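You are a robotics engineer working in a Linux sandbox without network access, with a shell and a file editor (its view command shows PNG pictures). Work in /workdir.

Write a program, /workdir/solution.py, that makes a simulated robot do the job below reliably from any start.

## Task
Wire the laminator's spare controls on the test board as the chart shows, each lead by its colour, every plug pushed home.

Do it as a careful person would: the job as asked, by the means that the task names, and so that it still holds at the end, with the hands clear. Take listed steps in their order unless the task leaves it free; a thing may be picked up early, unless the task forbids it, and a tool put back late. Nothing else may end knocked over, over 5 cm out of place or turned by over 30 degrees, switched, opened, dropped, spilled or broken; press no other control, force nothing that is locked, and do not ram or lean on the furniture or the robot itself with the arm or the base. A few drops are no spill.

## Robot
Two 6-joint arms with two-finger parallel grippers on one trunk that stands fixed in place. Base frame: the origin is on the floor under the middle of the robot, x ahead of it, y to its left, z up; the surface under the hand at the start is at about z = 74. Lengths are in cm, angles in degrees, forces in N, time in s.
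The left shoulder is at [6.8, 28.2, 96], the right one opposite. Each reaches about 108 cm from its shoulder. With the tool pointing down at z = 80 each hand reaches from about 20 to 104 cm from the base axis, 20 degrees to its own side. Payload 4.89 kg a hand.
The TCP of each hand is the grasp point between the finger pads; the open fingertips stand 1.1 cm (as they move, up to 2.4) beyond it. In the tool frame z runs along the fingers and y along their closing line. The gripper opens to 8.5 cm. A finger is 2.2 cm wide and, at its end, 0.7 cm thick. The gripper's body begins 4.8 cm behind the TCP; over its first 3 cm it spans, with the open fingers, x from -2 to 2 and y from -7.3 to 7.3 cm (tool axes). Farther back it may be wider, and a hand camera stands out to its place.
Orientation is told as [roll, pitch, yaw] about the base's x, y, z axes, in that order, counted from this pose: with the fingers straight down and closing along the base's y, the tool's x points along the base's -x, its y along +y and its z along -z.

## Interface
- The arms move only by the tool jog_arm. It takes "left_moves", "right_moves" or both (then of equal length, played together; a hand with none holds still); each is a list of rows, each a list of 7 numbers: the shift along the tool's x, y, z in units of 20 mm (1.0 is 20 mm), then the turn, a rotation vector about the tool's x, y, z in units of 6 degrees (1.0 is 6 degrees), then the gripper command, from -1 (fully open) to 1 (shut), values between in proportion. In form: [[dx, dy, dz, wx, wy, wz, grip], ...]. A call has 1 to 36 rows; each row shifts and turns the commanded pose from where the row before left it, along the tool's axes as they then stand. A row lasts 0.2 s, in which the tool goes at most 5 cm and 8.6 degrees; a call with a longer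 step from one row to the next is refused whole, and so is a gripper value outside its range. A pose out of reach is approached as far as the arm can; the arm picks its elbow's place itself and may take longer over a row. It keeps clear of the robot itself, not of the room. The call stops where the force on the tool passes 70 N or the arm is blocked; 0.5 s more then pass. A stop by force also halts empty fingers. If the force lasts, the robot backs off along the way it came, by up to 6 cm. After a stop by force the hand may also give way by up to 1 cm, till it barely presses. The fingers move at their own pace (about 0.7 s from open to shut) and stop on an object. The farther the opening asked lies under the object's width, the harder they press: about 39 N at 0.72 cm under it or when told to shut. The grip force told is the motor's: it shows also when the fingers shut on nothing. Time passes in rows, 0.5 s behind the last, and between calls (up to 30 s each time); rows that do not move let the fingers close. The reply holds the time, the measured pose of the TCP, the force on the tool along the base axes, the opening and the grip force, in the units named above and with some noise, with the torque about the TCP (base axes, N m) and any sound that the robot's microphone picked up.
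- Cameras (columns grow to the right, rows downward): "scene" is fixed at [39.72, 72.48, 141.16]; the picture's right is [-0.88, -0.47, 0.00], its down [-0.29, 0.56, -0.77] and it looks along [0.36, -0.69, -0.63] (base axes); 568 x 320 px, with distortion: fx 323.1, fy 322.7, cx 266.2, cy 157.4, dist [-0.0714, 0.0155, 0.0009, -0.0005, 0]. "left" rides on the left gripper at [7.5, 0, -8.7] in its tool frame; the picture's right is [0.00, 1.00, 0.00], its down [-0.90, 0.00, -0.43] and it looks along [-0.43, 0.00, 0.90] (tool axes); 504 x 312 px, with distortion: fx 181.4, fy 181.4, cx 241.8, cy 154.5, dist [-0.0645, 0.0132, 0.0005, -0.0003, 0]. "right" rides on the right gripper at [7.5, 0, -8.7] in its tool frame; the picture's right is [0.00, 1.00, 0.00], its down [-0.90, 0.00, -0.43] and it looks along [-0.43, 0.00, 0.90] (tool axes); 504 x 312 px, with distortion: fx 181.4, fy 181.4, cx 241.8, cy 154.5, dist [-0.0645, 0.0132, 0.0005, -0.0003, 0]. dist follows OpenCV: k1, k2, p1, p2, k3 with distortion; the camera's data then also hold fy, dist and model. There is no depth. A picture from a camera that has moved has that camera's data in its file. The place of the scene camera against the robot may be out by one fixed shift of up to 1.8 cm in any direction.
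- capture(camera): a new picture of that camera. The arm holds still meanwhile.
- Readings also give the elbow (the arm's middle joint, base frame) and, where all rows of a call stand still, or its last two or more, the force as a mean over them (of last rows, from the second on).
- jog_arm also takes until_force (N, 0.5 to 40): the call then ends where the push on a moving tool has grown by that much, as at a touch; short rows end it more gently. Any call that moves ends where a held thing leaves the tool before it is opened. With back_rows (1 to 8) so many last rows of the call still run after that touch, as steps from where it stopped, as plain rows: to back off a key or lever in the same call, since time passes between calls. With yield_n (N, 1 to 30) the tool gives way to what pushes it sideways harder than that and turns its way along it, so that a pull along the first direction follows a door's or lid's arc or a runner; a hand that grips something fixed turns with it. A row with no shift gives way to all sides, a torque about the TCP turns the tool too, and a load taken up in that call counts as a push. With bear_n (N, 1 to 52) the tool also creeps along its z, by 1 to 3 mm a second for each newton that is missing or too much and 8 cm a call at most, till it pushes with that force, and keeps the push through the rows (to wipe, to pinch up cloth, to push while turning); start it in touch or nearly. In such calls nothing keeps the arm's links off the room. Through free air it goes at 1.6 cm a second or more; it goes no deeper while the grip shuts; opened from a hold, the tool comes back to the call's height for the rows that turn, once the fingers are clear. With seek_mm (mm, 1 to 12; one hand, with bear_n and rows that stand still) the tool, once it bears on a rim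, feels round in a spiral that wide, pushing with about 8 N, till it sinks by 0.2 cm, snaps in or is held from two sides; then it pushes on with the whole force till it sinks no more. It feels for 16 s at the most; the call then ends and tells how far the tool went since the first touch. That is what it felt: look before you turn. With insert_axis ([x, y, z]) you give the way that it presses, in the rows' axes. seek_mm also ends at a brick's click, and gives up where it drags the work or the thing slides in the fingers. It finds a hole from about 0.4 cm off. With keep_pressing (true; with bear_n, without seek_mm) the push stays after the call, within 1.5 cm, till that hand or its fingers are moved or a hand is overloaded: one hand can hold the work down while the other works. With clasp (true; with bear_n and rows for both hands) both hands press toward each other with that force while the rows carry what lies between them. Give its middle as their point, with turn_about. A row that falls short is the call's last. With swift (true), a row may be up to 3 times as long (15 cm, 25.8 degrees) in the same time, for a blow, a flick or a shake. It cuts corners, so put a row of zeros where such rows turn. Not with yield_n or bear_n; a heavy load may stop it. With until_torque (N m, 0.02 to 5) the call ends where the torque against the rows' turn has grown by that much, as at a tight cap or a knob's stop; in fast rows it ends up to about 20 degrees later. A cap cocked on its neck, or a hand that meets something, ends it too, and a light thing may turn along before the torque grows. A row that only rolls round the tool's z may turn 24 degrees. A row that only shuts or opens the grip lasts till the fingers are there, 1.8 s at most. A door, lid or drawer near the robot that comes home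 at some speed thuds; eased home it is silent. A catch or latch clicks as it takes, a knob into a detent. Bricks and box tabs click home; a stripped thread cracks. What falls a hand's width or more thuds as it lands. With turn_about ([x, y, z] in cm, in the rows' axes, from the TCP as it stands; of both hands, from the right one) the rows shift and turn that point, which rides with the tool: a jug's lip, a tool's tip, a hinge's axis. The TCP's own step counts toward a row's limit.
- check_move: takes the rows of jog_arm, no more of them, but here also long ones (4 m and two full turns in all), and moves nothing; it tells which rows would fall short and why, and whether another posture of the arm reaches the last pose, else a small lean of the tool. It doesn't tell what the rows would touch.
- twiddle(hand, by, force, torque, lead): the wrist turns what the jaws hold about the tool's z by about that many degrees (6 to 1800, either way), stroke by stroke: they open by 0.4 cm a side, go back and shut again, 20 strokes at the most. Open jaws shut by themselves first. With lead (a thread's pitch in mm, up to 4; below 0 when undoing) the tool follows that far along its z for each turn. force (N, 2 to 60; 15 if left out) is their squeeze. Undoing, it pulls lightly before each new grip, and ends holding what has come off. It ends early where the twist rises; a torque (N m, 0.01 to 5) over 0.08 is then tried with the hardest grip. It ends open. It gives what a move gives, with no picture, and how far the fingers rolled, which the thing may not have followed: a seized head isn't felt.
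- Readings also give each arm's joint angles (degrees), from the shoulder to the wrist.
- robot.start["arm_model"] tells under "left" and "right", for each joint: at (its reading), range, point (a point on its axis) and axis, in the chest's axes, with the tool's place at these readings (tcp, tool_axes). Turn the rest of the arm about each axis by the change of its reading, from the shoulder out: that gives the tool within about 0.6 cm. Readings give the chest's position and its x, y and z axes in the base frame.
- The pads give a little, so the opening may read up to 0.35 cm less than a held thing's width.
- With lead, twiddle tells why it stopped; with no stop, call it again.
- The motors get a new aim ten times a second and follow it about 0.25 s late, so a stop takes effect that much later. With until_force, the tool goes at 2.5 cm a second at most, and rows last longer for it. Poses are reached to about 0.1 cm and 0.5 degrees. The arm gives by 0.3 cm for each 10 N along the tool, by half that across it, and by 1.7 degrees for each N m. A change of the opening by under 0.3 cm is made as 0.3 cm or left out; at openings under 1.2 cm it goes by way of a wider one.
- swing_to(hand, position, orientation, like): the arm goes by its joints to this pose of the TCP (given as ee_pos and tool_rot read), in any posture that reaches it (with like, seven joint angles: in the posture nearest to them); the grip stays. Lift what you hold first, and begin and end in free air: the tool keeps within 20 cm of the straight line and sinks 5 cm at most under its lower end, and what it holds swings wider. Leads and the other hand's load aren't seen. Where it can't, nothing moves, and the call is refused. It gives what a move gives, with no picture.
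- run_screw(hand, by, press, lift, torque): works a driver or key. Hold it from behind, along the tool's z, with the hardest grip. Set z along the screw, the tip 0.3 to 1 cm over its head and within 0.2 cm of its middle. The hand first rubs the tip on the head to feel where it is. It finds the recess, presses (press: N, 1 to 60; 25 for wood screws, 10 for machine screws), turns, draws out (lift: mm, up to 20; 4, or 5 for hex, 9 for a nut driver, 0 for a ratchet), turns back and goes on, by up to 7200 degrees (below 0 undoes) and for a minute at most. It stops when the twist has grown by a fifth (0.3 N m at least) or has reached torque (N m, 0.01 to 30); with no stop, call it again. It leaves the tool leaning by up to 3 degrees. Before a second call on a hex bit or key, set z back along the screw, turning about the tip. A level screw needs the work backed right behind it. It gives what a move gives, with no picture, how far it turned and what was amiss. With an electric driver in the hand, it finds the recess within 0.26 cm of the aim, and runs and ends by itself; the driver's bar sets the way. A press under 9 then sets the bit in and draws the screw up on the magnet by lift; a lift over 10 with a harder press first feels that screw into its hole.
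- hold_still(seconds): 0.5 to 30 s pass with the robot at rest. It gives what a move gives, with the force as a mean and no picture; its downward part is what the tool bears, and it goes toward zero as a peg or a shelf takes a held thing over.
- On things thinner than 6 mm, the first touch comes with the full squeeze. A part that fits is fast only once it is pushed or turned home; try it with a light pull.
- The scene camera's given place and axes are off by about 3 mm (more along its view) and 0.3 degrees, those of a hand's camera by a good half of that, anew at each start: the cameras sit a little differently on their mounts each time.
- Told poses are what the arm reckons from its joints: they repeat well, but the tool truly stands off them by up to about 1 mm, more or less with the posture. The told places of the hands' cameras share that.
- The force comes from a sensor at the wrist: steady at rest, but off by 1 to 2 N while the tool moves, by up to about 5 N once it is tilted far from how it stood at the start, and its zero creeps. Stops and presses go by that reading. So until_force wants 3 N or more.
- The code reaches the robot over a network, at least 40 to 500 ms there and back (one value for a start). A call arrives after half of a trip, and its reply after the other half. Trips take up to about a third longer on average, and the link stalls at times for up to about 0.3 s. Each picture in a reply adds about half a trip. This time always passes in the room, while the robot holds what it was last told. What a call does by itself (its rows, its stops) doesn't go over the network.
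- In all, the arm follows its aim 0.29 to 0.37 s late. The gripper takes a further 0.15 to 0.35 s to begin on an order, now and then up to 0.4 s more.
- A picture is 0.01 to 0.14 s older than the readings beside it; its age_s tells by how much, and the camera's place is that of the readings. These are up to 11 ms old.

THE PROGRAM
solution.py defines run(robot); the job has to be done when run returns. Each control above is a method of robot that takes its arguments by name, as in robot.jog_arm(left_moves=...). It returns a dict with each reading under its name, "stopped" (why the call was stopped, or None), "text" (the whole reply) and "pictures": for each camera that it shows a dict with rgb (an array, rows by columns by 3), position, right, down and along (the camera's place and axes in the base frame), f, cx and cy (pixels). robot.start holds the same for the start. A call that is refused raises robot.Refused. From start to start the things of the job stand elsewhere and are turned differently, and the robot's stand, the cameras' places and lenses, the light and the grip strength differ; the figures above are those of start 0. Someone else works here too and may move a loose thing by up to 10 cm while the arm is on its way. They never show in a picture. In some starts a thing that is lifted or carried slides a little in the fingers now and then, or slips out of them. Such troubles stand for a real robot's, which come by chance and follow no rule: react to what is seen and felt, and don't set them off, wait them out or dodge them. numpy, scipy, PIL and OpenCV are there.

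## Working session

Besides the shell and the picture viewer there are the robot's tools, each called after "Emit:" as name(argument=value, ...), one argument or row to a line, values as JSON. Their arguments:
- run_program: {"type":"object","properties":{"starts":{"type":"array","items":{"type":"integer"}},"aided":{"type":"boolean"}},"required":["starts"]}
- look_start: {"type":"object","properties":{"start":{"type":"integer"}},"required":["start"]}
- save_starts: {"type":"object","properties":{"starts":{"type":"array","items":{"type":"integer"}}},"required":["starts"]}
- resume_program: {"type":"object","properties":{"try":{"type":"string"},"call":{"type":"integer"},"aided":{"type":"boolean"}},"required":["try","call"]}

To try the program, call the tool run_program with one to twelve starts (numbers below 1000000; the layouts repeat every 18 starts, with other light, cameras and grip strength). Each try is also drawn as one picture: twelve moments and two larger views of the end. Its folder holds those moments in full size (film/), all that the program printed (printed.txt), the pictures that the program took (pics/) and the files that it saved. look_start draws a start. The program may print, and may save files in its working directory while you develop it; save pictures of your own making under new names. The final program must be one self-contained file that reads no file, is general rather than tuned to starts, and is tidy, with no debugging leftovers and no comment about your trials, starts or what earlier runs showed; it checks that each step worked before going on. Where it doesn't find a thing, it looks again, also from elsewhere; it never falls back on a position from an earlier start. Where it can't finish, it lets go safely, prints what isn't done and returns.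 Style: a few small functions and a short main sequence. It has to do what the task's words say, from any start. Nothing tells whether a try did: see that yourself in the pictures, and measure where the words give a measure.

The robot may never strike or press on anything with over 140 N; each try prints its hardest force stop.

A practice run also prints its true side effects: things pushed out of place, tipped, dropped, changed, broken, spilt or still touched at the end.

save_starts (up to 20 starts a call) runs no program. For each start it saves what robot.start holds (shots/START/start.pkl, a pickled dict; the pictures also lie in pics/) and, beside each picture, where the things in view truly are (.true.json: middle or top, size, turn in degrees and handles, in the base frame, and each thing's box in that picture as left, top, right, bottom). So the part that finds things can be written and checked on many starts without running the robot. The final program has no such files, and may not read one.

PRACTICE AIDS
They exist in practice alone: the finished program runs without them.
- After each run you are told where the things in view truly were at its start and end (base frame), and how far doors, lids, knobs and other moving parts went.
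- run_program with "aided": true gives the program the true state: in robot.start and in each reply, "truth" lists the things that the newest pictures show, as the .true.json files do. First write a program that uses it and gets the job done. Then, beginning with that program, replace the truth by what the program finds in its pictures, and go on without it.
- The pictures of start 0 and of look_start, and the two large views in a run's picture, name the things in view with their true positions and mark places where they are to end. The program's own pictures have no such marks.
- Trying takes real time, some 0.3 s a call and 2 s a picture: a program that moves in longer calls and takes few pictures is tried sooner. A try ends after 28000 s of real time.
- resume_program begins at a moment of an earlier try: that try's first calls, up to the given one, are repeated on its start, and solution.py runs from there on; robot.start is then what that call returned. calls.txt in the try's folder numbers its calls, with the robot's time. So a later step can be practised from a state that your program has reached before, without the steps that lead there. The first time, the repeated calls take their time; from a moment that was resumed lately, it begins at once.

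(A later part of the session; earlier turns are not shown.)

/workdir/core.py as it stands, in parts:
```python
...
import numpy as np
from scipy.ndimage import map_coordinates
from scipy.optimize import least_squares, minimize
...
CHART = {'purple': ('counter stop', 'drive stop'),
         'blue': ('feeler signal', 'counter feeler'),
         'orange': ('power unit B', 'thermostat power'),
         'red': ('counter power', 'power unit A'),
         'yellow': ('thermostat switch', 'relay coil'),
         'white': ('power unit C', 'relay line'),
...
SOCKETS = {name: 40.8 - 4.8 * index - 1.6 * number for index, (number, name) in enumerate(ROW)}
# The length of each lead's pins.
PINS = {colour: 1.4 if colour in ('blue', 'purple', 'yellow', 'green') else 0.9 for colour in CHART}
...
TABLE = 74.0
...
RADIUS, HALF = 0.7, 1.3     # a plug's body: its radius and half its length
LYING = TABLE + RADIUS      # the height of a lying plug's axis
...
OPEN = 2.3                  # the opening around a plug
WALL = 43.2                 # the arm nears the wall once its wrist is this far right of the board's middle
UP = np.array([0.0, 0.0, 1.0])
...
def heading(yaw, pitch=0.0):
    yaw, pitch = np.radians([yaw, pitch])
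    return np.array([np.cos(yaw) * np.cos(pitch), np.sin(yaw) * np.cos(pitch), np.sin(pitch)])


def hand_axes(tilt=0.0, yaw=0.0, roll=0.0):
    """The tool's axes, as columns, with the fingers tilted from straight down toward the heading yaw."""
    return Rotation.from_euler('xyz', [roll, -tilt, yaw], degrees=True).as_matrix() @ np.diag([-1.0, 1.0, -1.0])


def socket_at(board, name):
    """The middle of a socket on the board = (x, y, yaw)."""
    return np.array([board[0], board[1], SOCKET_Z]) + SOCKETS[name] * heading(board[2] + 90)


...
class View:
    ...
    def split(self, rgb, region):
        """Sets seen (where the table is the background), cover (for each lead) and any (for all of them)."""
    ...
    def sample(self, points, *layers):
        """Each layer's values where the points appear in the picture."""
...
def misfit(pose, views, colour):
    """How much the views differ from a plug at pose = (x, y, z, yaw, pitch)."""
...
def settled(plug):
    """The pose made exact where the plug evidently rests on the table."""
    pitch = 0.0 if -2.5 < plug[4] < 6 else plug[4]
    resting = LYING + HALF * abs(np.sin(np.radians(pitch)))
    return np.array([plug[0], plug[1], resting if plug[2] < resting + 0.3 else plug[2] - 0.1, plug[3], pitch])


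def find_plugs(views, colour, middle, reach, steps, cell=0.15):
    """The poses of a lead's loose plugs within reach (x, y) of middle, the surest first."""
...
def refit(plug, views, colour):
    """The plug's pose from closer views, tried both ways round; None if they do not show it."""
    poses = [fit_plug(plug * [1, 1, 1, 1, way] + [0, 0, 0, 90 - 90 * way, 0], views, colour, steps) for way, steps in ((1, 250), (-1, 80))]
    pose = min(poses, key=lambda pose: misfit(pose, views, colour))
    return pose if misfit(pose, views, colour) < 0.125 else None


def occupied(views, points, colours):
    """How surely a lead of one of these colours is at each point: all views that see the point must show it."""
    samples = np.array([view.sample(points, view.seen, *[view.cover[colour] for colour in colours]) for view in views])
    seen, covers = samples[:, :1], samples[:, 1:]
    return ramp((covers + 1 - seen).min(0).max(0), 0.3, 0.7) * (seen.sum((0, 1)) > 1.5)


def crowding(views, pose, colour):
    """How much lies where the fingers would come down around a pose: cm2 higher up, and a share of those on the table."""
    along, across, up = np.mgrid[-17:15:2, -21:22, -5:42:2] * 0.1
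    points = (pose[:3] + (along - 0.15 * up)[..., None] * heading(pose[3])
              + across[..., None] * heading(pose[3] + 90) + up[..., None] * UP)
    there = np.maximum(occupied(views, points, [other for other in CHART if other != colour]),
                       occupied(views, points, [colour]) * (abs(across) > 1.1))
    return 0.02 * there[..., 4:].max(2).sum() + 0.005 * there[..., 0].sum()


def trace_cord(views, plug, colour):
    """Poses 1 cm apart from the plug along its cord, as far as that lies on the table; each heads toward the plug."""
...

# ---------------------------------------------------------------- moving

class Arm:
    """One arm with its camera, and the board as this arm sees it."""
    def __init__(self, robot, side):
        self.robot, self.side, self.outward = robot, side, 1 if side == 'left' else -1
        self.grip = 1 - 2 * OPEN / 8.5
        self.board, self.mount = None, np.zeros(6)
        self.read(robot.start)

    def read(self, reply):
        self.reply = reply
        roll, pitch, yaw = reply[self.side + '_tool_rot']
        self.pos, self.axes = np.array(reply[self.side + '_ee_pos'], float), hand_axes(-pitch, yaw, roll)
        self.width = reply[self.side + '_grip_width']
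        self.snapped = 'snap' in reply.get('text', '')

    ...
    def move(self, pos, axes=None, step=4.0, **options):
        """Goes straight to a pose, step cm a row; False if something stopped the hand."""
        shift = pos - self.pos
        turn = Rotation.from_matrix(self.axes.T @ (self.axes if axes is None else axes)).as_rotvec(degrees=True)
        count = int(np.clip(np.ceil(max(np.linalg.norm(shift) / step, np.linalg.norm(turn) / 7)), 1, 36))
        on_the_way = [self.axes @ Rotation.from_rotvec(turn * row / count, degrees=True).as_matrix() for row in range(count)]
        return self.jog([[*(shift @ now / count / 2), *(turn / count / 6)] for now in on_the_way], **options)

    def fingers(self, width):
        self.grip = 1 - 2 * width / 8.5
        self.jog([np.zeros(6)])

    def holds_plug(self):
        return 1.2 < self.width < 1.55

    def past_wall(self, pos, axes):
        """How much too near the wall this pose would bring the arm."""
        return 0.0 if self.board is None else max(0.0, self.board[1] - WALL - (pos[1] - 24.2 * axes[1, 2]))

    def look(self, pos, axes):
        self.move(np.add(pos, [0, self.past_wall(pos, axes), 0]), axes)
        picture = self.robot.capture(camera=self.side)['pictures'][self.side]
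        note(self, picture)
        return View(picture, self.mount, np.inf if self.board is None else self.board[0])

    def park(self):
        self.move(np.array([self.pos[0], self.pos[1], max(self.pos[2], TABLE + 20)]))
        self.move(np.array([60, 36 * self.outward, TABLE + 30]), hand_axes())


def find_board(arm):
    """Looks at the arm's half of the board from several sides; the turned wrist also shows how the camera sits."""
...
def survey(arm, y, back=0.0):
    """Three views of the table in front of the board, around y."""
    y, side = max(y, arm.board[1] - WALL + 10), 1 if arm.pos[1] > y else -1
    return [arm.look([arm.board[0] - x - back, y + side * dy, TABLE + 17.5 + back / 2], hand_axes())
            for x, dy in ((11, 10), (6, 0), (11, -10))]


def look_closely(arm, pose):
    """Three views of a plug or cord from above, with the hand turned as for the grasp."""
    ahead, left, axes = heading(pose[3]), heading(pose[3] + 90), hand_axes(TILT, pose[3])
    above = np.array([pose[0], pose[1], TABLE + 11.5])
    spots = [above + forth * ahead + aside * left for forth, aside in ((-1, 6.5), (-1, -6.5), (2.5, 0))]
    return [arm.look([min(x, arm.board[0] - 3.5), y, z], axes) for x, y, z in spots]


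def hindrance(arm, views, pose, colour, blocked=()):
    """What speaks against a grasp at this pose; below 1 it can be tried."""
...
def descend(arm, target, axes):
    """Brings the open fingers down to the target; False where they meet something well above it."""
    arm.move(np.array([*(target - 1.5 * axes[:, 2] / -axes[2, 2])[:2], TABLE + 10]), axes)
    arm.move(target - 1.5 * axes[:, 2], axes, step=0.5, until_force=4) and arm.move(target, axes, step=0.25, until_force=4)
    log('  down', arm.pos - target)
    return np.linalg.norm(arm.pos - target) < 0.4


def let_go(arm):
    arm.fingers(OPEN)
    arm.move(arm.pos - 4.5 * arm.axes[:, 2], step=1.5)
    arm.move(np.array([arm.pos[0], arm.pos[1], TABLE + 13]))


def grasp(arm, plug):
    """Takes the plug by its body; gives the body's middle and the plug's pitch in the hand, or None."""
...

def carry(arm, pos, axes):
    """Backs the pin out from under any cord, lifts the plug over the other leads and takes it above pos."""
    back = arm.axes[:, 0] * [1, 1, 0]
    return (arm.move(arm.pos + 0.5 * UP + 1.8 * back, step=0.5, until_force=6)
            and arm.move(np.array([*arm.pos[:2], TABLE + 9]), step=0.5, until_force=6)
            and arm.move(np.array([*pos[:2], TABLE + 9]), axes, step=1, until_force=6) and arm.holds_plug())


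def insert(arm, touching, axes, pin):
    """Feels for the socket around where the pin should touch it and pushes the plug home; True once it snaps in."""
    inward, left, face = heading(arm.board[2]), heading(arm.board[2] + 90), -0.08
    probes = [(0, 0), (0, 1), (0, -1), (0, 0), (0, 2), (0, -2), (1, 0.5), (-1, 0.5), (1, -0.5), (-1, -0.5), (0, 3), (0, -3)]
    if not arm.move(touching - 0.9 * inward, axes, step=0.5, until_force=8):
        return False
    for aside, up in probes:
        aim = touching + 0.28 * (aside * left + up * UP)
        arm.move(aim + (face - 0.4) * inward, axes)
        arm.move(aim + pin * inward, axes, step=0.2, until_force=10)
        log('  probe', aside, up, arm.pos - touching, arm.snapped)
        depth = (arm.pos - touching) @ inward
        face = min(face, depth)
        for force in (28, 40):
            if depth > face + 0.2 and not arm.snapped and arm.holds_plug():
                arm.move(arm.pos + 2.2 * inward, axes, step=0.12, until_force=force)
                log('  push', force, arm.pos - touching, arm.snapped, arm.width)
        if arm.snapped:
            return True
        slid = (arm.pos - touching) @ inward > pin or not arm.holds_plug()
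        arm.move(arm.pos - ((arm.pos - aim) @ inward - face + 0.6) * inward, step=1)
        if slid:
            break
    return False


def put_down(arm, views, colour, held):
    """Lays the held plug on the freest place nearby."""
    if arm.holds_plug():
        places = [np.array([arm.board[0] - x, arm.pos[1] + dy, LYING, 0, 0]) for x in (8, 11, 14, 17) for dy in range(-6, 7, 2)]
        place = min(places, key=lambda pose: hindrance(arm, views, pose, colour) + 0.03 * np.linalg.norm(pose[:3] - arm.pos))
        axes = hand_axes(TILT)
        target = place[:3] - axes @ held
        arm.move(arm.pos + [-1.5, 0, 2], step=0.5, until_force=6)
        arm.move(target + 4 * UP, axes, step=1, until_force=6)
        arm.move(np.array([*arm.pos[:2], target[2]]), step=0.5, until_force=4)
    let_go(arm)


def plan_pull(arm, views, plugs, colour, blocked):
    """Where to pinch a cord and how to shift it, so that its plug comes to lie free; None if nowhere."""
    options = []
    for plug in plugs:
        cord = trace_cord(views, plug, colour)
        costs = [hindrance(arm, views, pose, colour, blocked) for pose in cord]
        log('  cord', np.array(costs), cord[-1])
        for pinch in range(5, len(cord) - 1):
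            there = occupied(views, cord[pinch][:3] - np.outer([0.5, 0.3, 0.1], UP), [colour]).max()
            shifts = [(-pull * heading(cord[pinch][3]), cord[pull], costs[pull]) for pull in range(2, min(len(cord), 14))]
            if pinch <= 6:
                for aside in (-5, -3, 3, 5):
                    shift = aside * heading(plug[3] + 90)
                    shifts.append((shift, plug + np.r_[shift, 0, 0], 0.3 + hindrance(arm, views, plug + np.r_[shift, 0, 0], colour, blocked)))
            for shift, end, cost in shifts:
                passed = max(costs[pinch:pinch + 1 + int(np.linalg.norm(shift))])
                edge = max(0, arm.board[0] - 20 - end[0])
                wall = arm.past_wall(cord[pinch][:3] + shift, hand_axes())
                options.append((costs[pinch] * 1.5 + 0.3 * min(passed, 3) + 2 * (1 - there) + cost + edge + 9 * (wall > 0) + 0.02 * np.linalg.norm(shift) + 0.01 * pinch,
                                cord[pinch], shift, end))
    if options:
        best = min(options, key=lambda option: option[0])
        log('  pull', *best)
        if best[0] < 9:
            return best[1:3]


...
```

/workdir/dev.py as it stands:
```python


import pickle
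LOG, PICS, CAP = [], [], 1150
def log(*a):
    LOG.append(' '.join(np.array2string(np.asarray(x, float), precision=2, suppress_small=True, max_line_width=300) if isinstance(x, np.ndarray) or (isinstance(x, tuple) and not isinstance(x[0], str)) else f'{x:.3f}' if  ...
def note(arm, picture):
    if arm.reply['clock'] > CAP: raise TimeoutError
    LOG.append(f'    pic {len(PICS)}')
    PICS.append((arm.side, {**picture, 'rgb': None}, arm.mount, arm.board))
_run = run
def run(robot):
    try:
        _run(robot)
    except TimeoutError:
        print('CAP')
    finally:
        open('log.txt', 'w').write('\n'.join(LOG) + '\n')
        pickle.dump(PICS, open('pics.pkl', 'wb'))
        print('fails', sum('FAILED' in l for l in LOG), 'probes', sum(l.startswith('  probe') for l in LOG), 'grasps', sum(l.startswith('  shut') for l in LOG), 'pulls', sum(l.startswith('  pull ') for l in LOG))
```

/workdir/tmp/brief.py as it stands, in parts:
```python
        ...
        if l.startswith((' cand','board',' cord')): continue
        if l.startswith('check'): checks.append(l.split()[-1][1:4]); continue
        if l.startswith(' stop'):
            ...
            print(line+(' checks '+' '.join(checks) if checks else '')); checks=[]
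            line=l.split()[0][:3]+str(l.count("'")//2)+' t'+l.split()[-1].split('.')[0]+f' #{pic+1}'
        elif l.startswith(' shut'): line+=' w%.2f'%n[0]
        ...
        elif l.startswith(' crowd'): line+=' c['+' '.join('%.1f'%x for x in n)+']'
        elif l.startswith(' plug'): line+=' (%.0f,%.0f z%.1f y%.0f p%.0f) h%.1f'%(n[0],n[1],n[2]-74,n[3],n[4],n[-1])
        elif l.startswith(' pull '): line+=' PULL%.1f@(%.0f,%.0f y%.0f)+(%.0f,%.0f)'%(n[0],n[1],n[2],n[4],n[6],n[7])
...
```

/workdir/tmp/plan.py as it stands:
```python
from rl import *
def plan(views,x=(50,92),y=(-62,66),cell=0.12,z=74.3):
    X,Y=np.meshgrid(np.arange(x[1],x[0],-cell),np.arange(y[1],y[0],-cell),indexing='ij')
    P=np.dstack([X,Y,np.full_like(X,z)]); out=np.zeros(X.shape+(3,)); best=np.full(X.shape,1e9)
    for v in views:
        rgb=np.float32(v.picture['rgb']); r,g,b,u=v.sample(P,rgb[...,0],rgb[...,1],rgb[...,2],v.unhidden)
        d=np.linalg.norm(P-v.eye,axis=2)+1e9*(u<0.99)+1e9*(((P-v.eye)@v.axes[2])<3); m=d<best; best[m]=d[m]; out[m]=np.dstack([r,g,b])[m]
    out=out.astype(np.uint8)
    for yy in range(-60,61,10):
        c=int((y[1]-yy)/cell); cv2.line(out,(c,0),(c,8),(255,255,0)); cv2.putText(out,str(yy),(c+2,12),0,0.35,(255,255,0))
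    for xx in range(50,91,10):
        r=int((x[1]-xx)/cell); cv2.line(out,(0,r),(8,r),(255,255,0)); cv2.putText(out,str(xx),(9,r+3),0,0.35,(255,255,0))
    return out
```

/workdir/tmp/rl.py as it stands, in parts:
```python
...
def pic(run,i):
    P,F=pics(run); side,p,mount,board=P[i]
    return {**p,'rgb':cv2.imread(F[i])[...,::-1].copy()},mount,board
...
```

View /workdir/tmp/a.png

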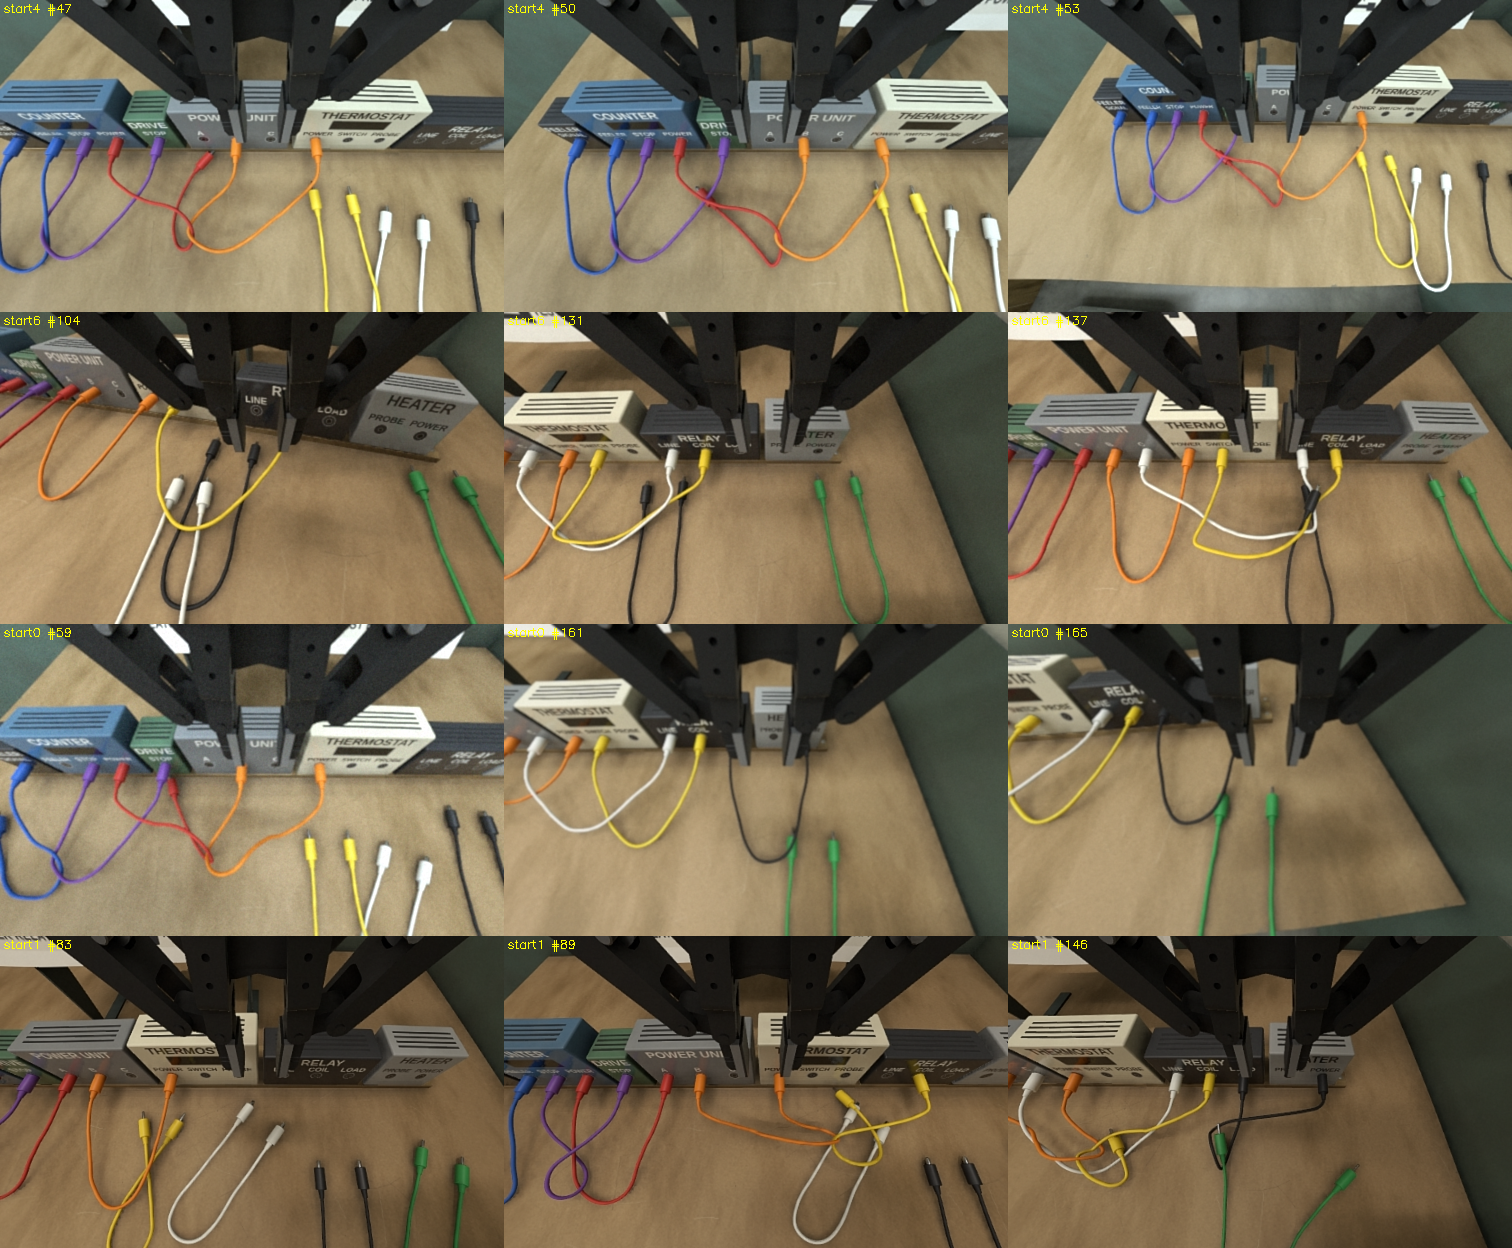

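```bash
cd /workdir && cp core.py tmp/core_v2.py && python - <<'E'
s=open('core.py').read()
s=s.replace("from scipy.ndimage import map_coordinates","from scipy.ndimage import distance_transform_edt, map_coordinates")
s=s.replace("# The length of each lead's pins.","""# The leads are wired from right to left, so that no finished loop comes to lie over a loose plug.
ORDER = sorted(CHART, key=lambda colour: max(SOCKETS[end] for end in CHART[colour]))
# The length of each lead's pins.""")
s=s.replace("occupied(views, points, [colour]) * (abs(across) > 1.1))","occupied(views, points, [colour]) * ((abs(across) > 1.1) | (up > 2.8)))")
s=s.replace("""# ---------------------------------------------------------------- moving
""","""def free_place(views, colour, board, limit, twin):
    \"\"\"Where a plug has the most room left of y = limit: beside its twin, or else with room for that on its right.\"\"\"
    cell = 0.3
    x, y = np.meshgrid(np.arange(board[0] - 24, board[0] - 2, cell), np.arange(limit - 6, limit + 32, cell))
    points = np.dstack([x, y, np.full_like(x, LYING - 0.2)])
    seen, anything, own = np.sum([view.sample(points, view.seen, view.any, view.cover[colour]) for view in views], axis=0)
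    room = distance_transform_edt((seen > 0.9) & (anything - own < 0.2 * seen)) * cell
    room = np.min([np.roll(room + 0.25 * max(0, back - 2), round(back / cell), axis=1) for back in range(-2, 8)], axis=0)
    if twin is None:
        room = np.minimum(room, np.roll(room * (y > limit + 1), round(SPACING / cell), axis=0))
        astray = abs(x - board[0] + 12) + 0.3 * (y - limit)
    else:
        room = np.minimum(room, abs(y - twin[1]) - 1)
        astray = np.hypot(x - twin[0], y - twin[1] + SPACING)
    best = np.argmax(np.minimum(room, 4.5) - 0.1 * astray - 9 * ((y < limit + 1) | (abs(x - board[0] + 12) > 5)))
    log('  place', x.flat[best], y.flat[best], room.flat[best])
    return np.array([x.flat[best], y.flat[best], LYING])


# ---------------------------------------------------------------- moving
""")
s=s.replace("WALL = 43.2 ","SPACING = 5.5               # between the two plugs of a lead that is laid aside\nWALL = 43.2 ")
a=s.index("def carry(arm"); b=s.index("def insert(arm")
s=s[:a]+'''def carry(arm, pos, axes, pull):
    """Backs the pin out from under any cord, lifts the plug over the other leads and takes it above pos."""
    back = arm.axes[:, 0] * [1, 1, 0]
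    return (arm.move(arm.pos + 0.5 * UP + 1.8 * back, step=0.5, until_force=pull)
            and arm.move(np.array([*arm.pos[:2], TABLE + 9]), step=0.5, until_force=pull)
            and arm.move(np.array([*pos[:2], TABLE + 9]), axes, step=1, until_force=pull) and arm.holds_plug())


'''+s[b:]
a=s.index("def put_down(arm"); b=s.index("def plan_pull(arm")
s=s[:a]+'''def put_down(arm, place, held, tilt):
    """Lays the held plug on the table, pointing to the board."""
    axes = hand_axes(tilt)
    target = place - axes @ held
    if arm.holds_plug():
        carry(arm, target, axes, 8)
        arm.move(np.array([*arm.pos[:2], target[2] + 1]), step=0.5, until_force=6)
        arm.move(np.array([*arm.pos[:2], target[2]]), step=0.25, until_force=4)
        log('  laid', arm.pos - target)
    let_go(arm)


'''+s[b:]
a=s.index("def plan_pull(arm"); 
s=s[:a]+'''def plan_pull(arm, views, plug, colour, blocked):
    """Where to pinch a plug's cord and how to shift it, so that the plug comes to lie free; None if nowhere."""
    cord, options = trace_cord(views, plug, colour), []
    costs = [hindrance(arm, views, pose, colour, blocked) for pose in cord]
    log('  cord', np.array(costs), cord[-1])
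    shifts = [aside * heading(plug[3] + 90) for aside in (-5, -3, 3, 5)]
    swings = [(shift, 0.3 + hindrance(arm, views, plug + np.r_[shift, 0, 0], colour, blocked)) for shift in shifts]
    for index, pinch in list(enumerate(cord))[5:-1]:
        there = occupied(views, pinch[:3] - np.outer([0.5, 0.3, 0.1], UP), [colour]).max()
        draws = [(-length * heading(pinch[3]), costs[length]) for length in range(3, min(len(cord), 10))]
        for shift, cost in draws + swings * (index <= 6):
            end, length = pinch[:3] + shift, np.linalg.norm(shift)
            barred = end[0] < arm.board[0] - 26 or end[0] > arm.board[0] - 4 or arm.past_wall(end, hand_axes()) > 0
            passed = min(3, max(costs[index:index + 1 + int(length)]))
            options.append((1.5 * costs[index] + 0.3 * passed + 2 * (1 - there) + cost + 9 * barred + 0.02 * length + 0.01 * index, pinch, shift))
    cost, pinch, shift = min(options, key=lambda option: option[0], default=(9, None, None))
    if cost < 9:
        log('  pull', cost, pinch, shift)
        return pinch, shift


def pull_cord(arm, pinch, shift):
    """Pinches a cord that lies on the table and draws it along."""
    target = np.array([pinch[0], pinch[1], TABLE + 2.5])
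    if descend(arm, target, hand_axes(0, pinch[3])):
        arm.fingers(0.1)
        log('  pinch', arm.width, np.array(arm.reply[arm.side + '_force']))
        if 0.15 < arm.width < 0.6:
            arm.move(target + 1.5 * UP, step=0.5, until_force=4)
            arm.move(target + 1.5 * UP + shift, step=0.5, until_force=4)
            log('  pulled', arm.pos - target, arm.width)
            arm.move(arm.pos - 0.8 * UP, step=0.5, until_force=4)
    let_go(arm)


# ---------------------------------------------------------------- the job

def loose_plugs(arm, colour, y, count):
    """Views around y and up to count loose plugs of a lead; looks from farther off where one is missing."""
    for back in (0, 8):
        views = survey(arm, y, back)
        plugs = find_plugs(views, colour, (arm.board[0] - 16, y), (16, 40), 80)[:count]
        if len(plugs) == count:
            break
    return views, plugs


def pick_up(arm, views, plugs, colour, side, blocked):
    """Grasps the plug that lies farther to that side, or frees it by its cord; gives (plug, held, tilt) or None."""
    costs = [hindrance(arm, views, plug, colour, blocked) for plug in plugs]
    log('  crowd', np.array(costs))
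    foremost = max(side * plug[1] for plug in plugs)
    cost, plug = min(zip(costs, plugs), key=lambda pair: pair[0] + min(3.5, foremost - side * pair[1][1]))
    if cost < 1.5:
        close = look_closely(arm, plug)
        pose = refit(plug, close, colour)
        log('  plug', *(['none'] if pose is None else [pose, misfit(pose, close, colour), hindrance(arm, close, settled(pose), colour)]))
        if pose is not None and hindrance(arm, close, settled(pose), colour) < 1:
            grip = grasp(arm, settled(pose))
            if grip:
                return pose, *grip
        blocked += [plug, plug]
    else:
        plan = plan_pull(arm, views, plug, colour, blocked)
        if plan:
            pull_cord(arm, *plan)
            blocked.append(plan[0])
        blocked += [plug, plug]


def make_room(arm, colour):
    """Lays the lead that is wired next after this one aside, out of the stretch which this one will span."""
    limit = max(socket_at(arm.board, end)[1] for end in CHART[colour]) + 2.5
    follower, blocked = ORDER[ORDER.index(colour) + 1], []
    for _ in range(6):
        log('aside', follower, arm.reply['clock'])
        views, plugs = loose_plugs(arm, follower, limit + 3, 2)
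        astray, clear = [plug for plug in plugs if plug[1] < limit], [plug for plug in plugs if plug[1] >= limit]
        if not astray:
            return
        taken = pick_up(arm, views, astray, follower, 1, blocked)
        if taken:
            put_down(arm, free_place(views, follower, arm.board, limit, clear[0] if clear else None), *taken[1:])


def plug_in(arm, colour, socket, held, tilt, pull):
    """Takes the held plug to a socket and pushes it home; True once it has snapped in."""
    axes, inward = hand_axes(tilt, arm.board[2]), heading(arm.board[2])
    touching = socket_at(arm.board, socket) - (HALF + PINS[colour]) * inward - axes @ held
    return carry(arm, touching - 1.5 * inward, axes, pull) and insert(arm, touching, axes, PINS[colour])


def wire(arm, colour, seated):
    """Plugs in both ends of a lead, the one with the longer way first, looking anew before each step."""
    sockets = {socket: socket_at(arm.board, socket)[1] for socket in CHART[colour]}
    y, pull, blocked = max(sockets.values()) + 3, 7, []
    for _ in range(8):
        free = [socket for socket in sockets if socket not in seated]
        if not free:
            return
        log(colour, free, arm.reply['clock'])
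        views, plugs = loose_plugs(arm, colour, y, len(free))
        if not plugs:
            return
        y = np.mean([plug[1] for plug in plugs])
        socket = max(free, key=lambda socket: abs(sockets[socket] - y))
        taken = pick_up(arm, views, plugs, colour, np.sign(sockets[socket] - y), blocked)
        if taken and plug_in(arm, colour, socket, *taken[1:], pull):
            seated.add(socket)
            let_go(arm)
        elif taken:
            log('  FAILED', socket)
            pull = min(pull + 3, 13)
            put_down(arm, np.array([min(taken[0][0], arm.board[0] - 9), taken[0][1], LYING]), *taken[1:])


def check(arm, seated):
    """Looks down on the arm's sockets and forgets those in which no plug of the right colour is seen."""
    for colour in arm.colours:
        for socket in seated.intersection(CHART[colour]):
            place = socket_at(arm.board, socket)
            view = arm.look(place + [1, 0, 14], hand_axes())
            gaps = np.arange(-0.5, 1.5, 0.1)
            misfits = [misfit(np.r_[place - (HALF + gap) * heading(arm.board[2]), arm.board[2], 0], [view], colour) for gap in gaps]
            log('check', socket, gaps[np.argmin(misfits)], min(misfits))
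            if min(misfits) > 0.25:
                seated.discard(socket)


def run(robot):
    arms, seated = [Arm(robot, 'left'), Arm(robot, 'right')], set()
    for arm in arms:
        arm.park()
    for arm in arms:
        if find_board(arm):
            for colour in reversed(arm.colours):
                if colour != ORDER[-1]:
                    make_room(arm, colour)
        arm.park()
    for again in range(3):
        for arm in reversed(arms):
            todo = [colour for colour in arm.colours if not seated.issuperset(CHART[colour])]
            if todo and arm.board is not None:
                for colour in todo:
                    if colour != ORDER[-1] and not again:
                        make_room(arm, colour)
                    wire(arm, colour, seated)
                check(arm, seated)
                arm.park()
    for colour, ends in CHART.items():
        for end in set(ends) - seated:
            print(f'Not done: no {colour} plug in {end}.')
'''
s=s.replace("""        self.grip = 1 - 2 * OPEN / 8.5
        self.board""","""        self.colours = [colour for colour in ORDER if sum(SOCKETS[end] for end in CHART[colour]) * self.outward > 0]
        self.grip = 1 - 2 * OPEN / 8.5
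        self.board""")
open('core.py','w').write(s)
d=open('dev.py').read().replace('1150','1500')
open('dev.py','w').write(d)
E
cat > tmp/t9.py <<'E'
from plan import *
ims=[]
for r in ('008_start0','008_start4','008_start7','008_start10','008_start12','008_start6'):
    V=[view(r,i) for i in (4,5,6)]; b=pic(r,4)[2]
    p=free_place(V,'blue',b,33,None); q=free_place(V,'blue',b,33,p)
    print(p,q)
    im=plan(V,y=(0,75),cell=0.15)
    for a in (p,q): cv2.circle(im,(int((75-a[1])/0.15),int((92-a[0])/0.15)),5,(255,255,255),1)
    ims.append(im)
print(ORDER)
E
cd tmp && python t9.py
```

```text
[74.95 54.9  74.7 ] [74.95 49.5  74.7 ]
[72.84 56.7  74.7 ] [72.24 51.6  74.7 ]
[74.97 54.3  74.7 ] [74.97 48.9  74.7 ]
[74.97 54.   74.7 ] [74.97 48.6  74.7 ]
[74.98 51.6  74.7 ] [74.98 46.2  74.7 ]
[76.14 56.1  74.7 ] [76.14 50.7  74.7 ]
['black', 'green', 'yellow', 'white', 'orange', 'red', 'purple', 'blue']
```

```bash
cd /workdir && python - <<'E'
s=open('tmp/brief.py').read()
s=s.replace("checks.append(l.split()[-1][1:4])","checks.append('%.1f/'%float(l.split()[-2])+l.split()[-1][1:4])")
s=s.replace("""line=l.split()[0][:3]+str(l.count("'")//2)+""","""line=(l.split()[0][:3]+str(l.count("'")//2) if not l.startswith('aside') else 'A-'+l.split()[1][:3])+""")
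s=s.replace("        elif l.startswith(' plug'):","""        elif l.startswith(' place'): line+=' to(%.0f,%.0f r%.1f)'%tuple(n)
        elif l.startswith(' laid'): line+=' laid' if max(map(abs,n))<0.3 else ' LAID%s'%n
        elif l.startswith(' plug none'): line+=' NONE'
        elif l.startswith(' plug'):""")
open('tmp/brief.py','w').write(s)
E
cat > tmp/odd.sh <<'E'
#!/bin/bash
# only the unusual steps of the given runs
python /workdir/tmp/brief.py "$@" | grep -v -E '^\w+ t[0-9]+ #[0-9]+ c\[[^]]*\] \([^)]*\) h0\.[0-9]( s)? w1\.[0-9]+( s)? P1\([^)]*\)( push28!)?$' | grep -v -E '^A-\w+ t[0-9]+ #[0-9]+( c\[[^]]*\] \([^)]*\) h0\.[0-9]( s)? w1\.[0-9]+ to\([^)]*\)( s)? laid)?$' | grep -v '^$'
E
chmod +x tmp/odd.sh; cat core.py dev.py > solution.py; python -m pyflakes solution.py 2>/dev/null; python -c "import solution"
```

```text
(no output)
```

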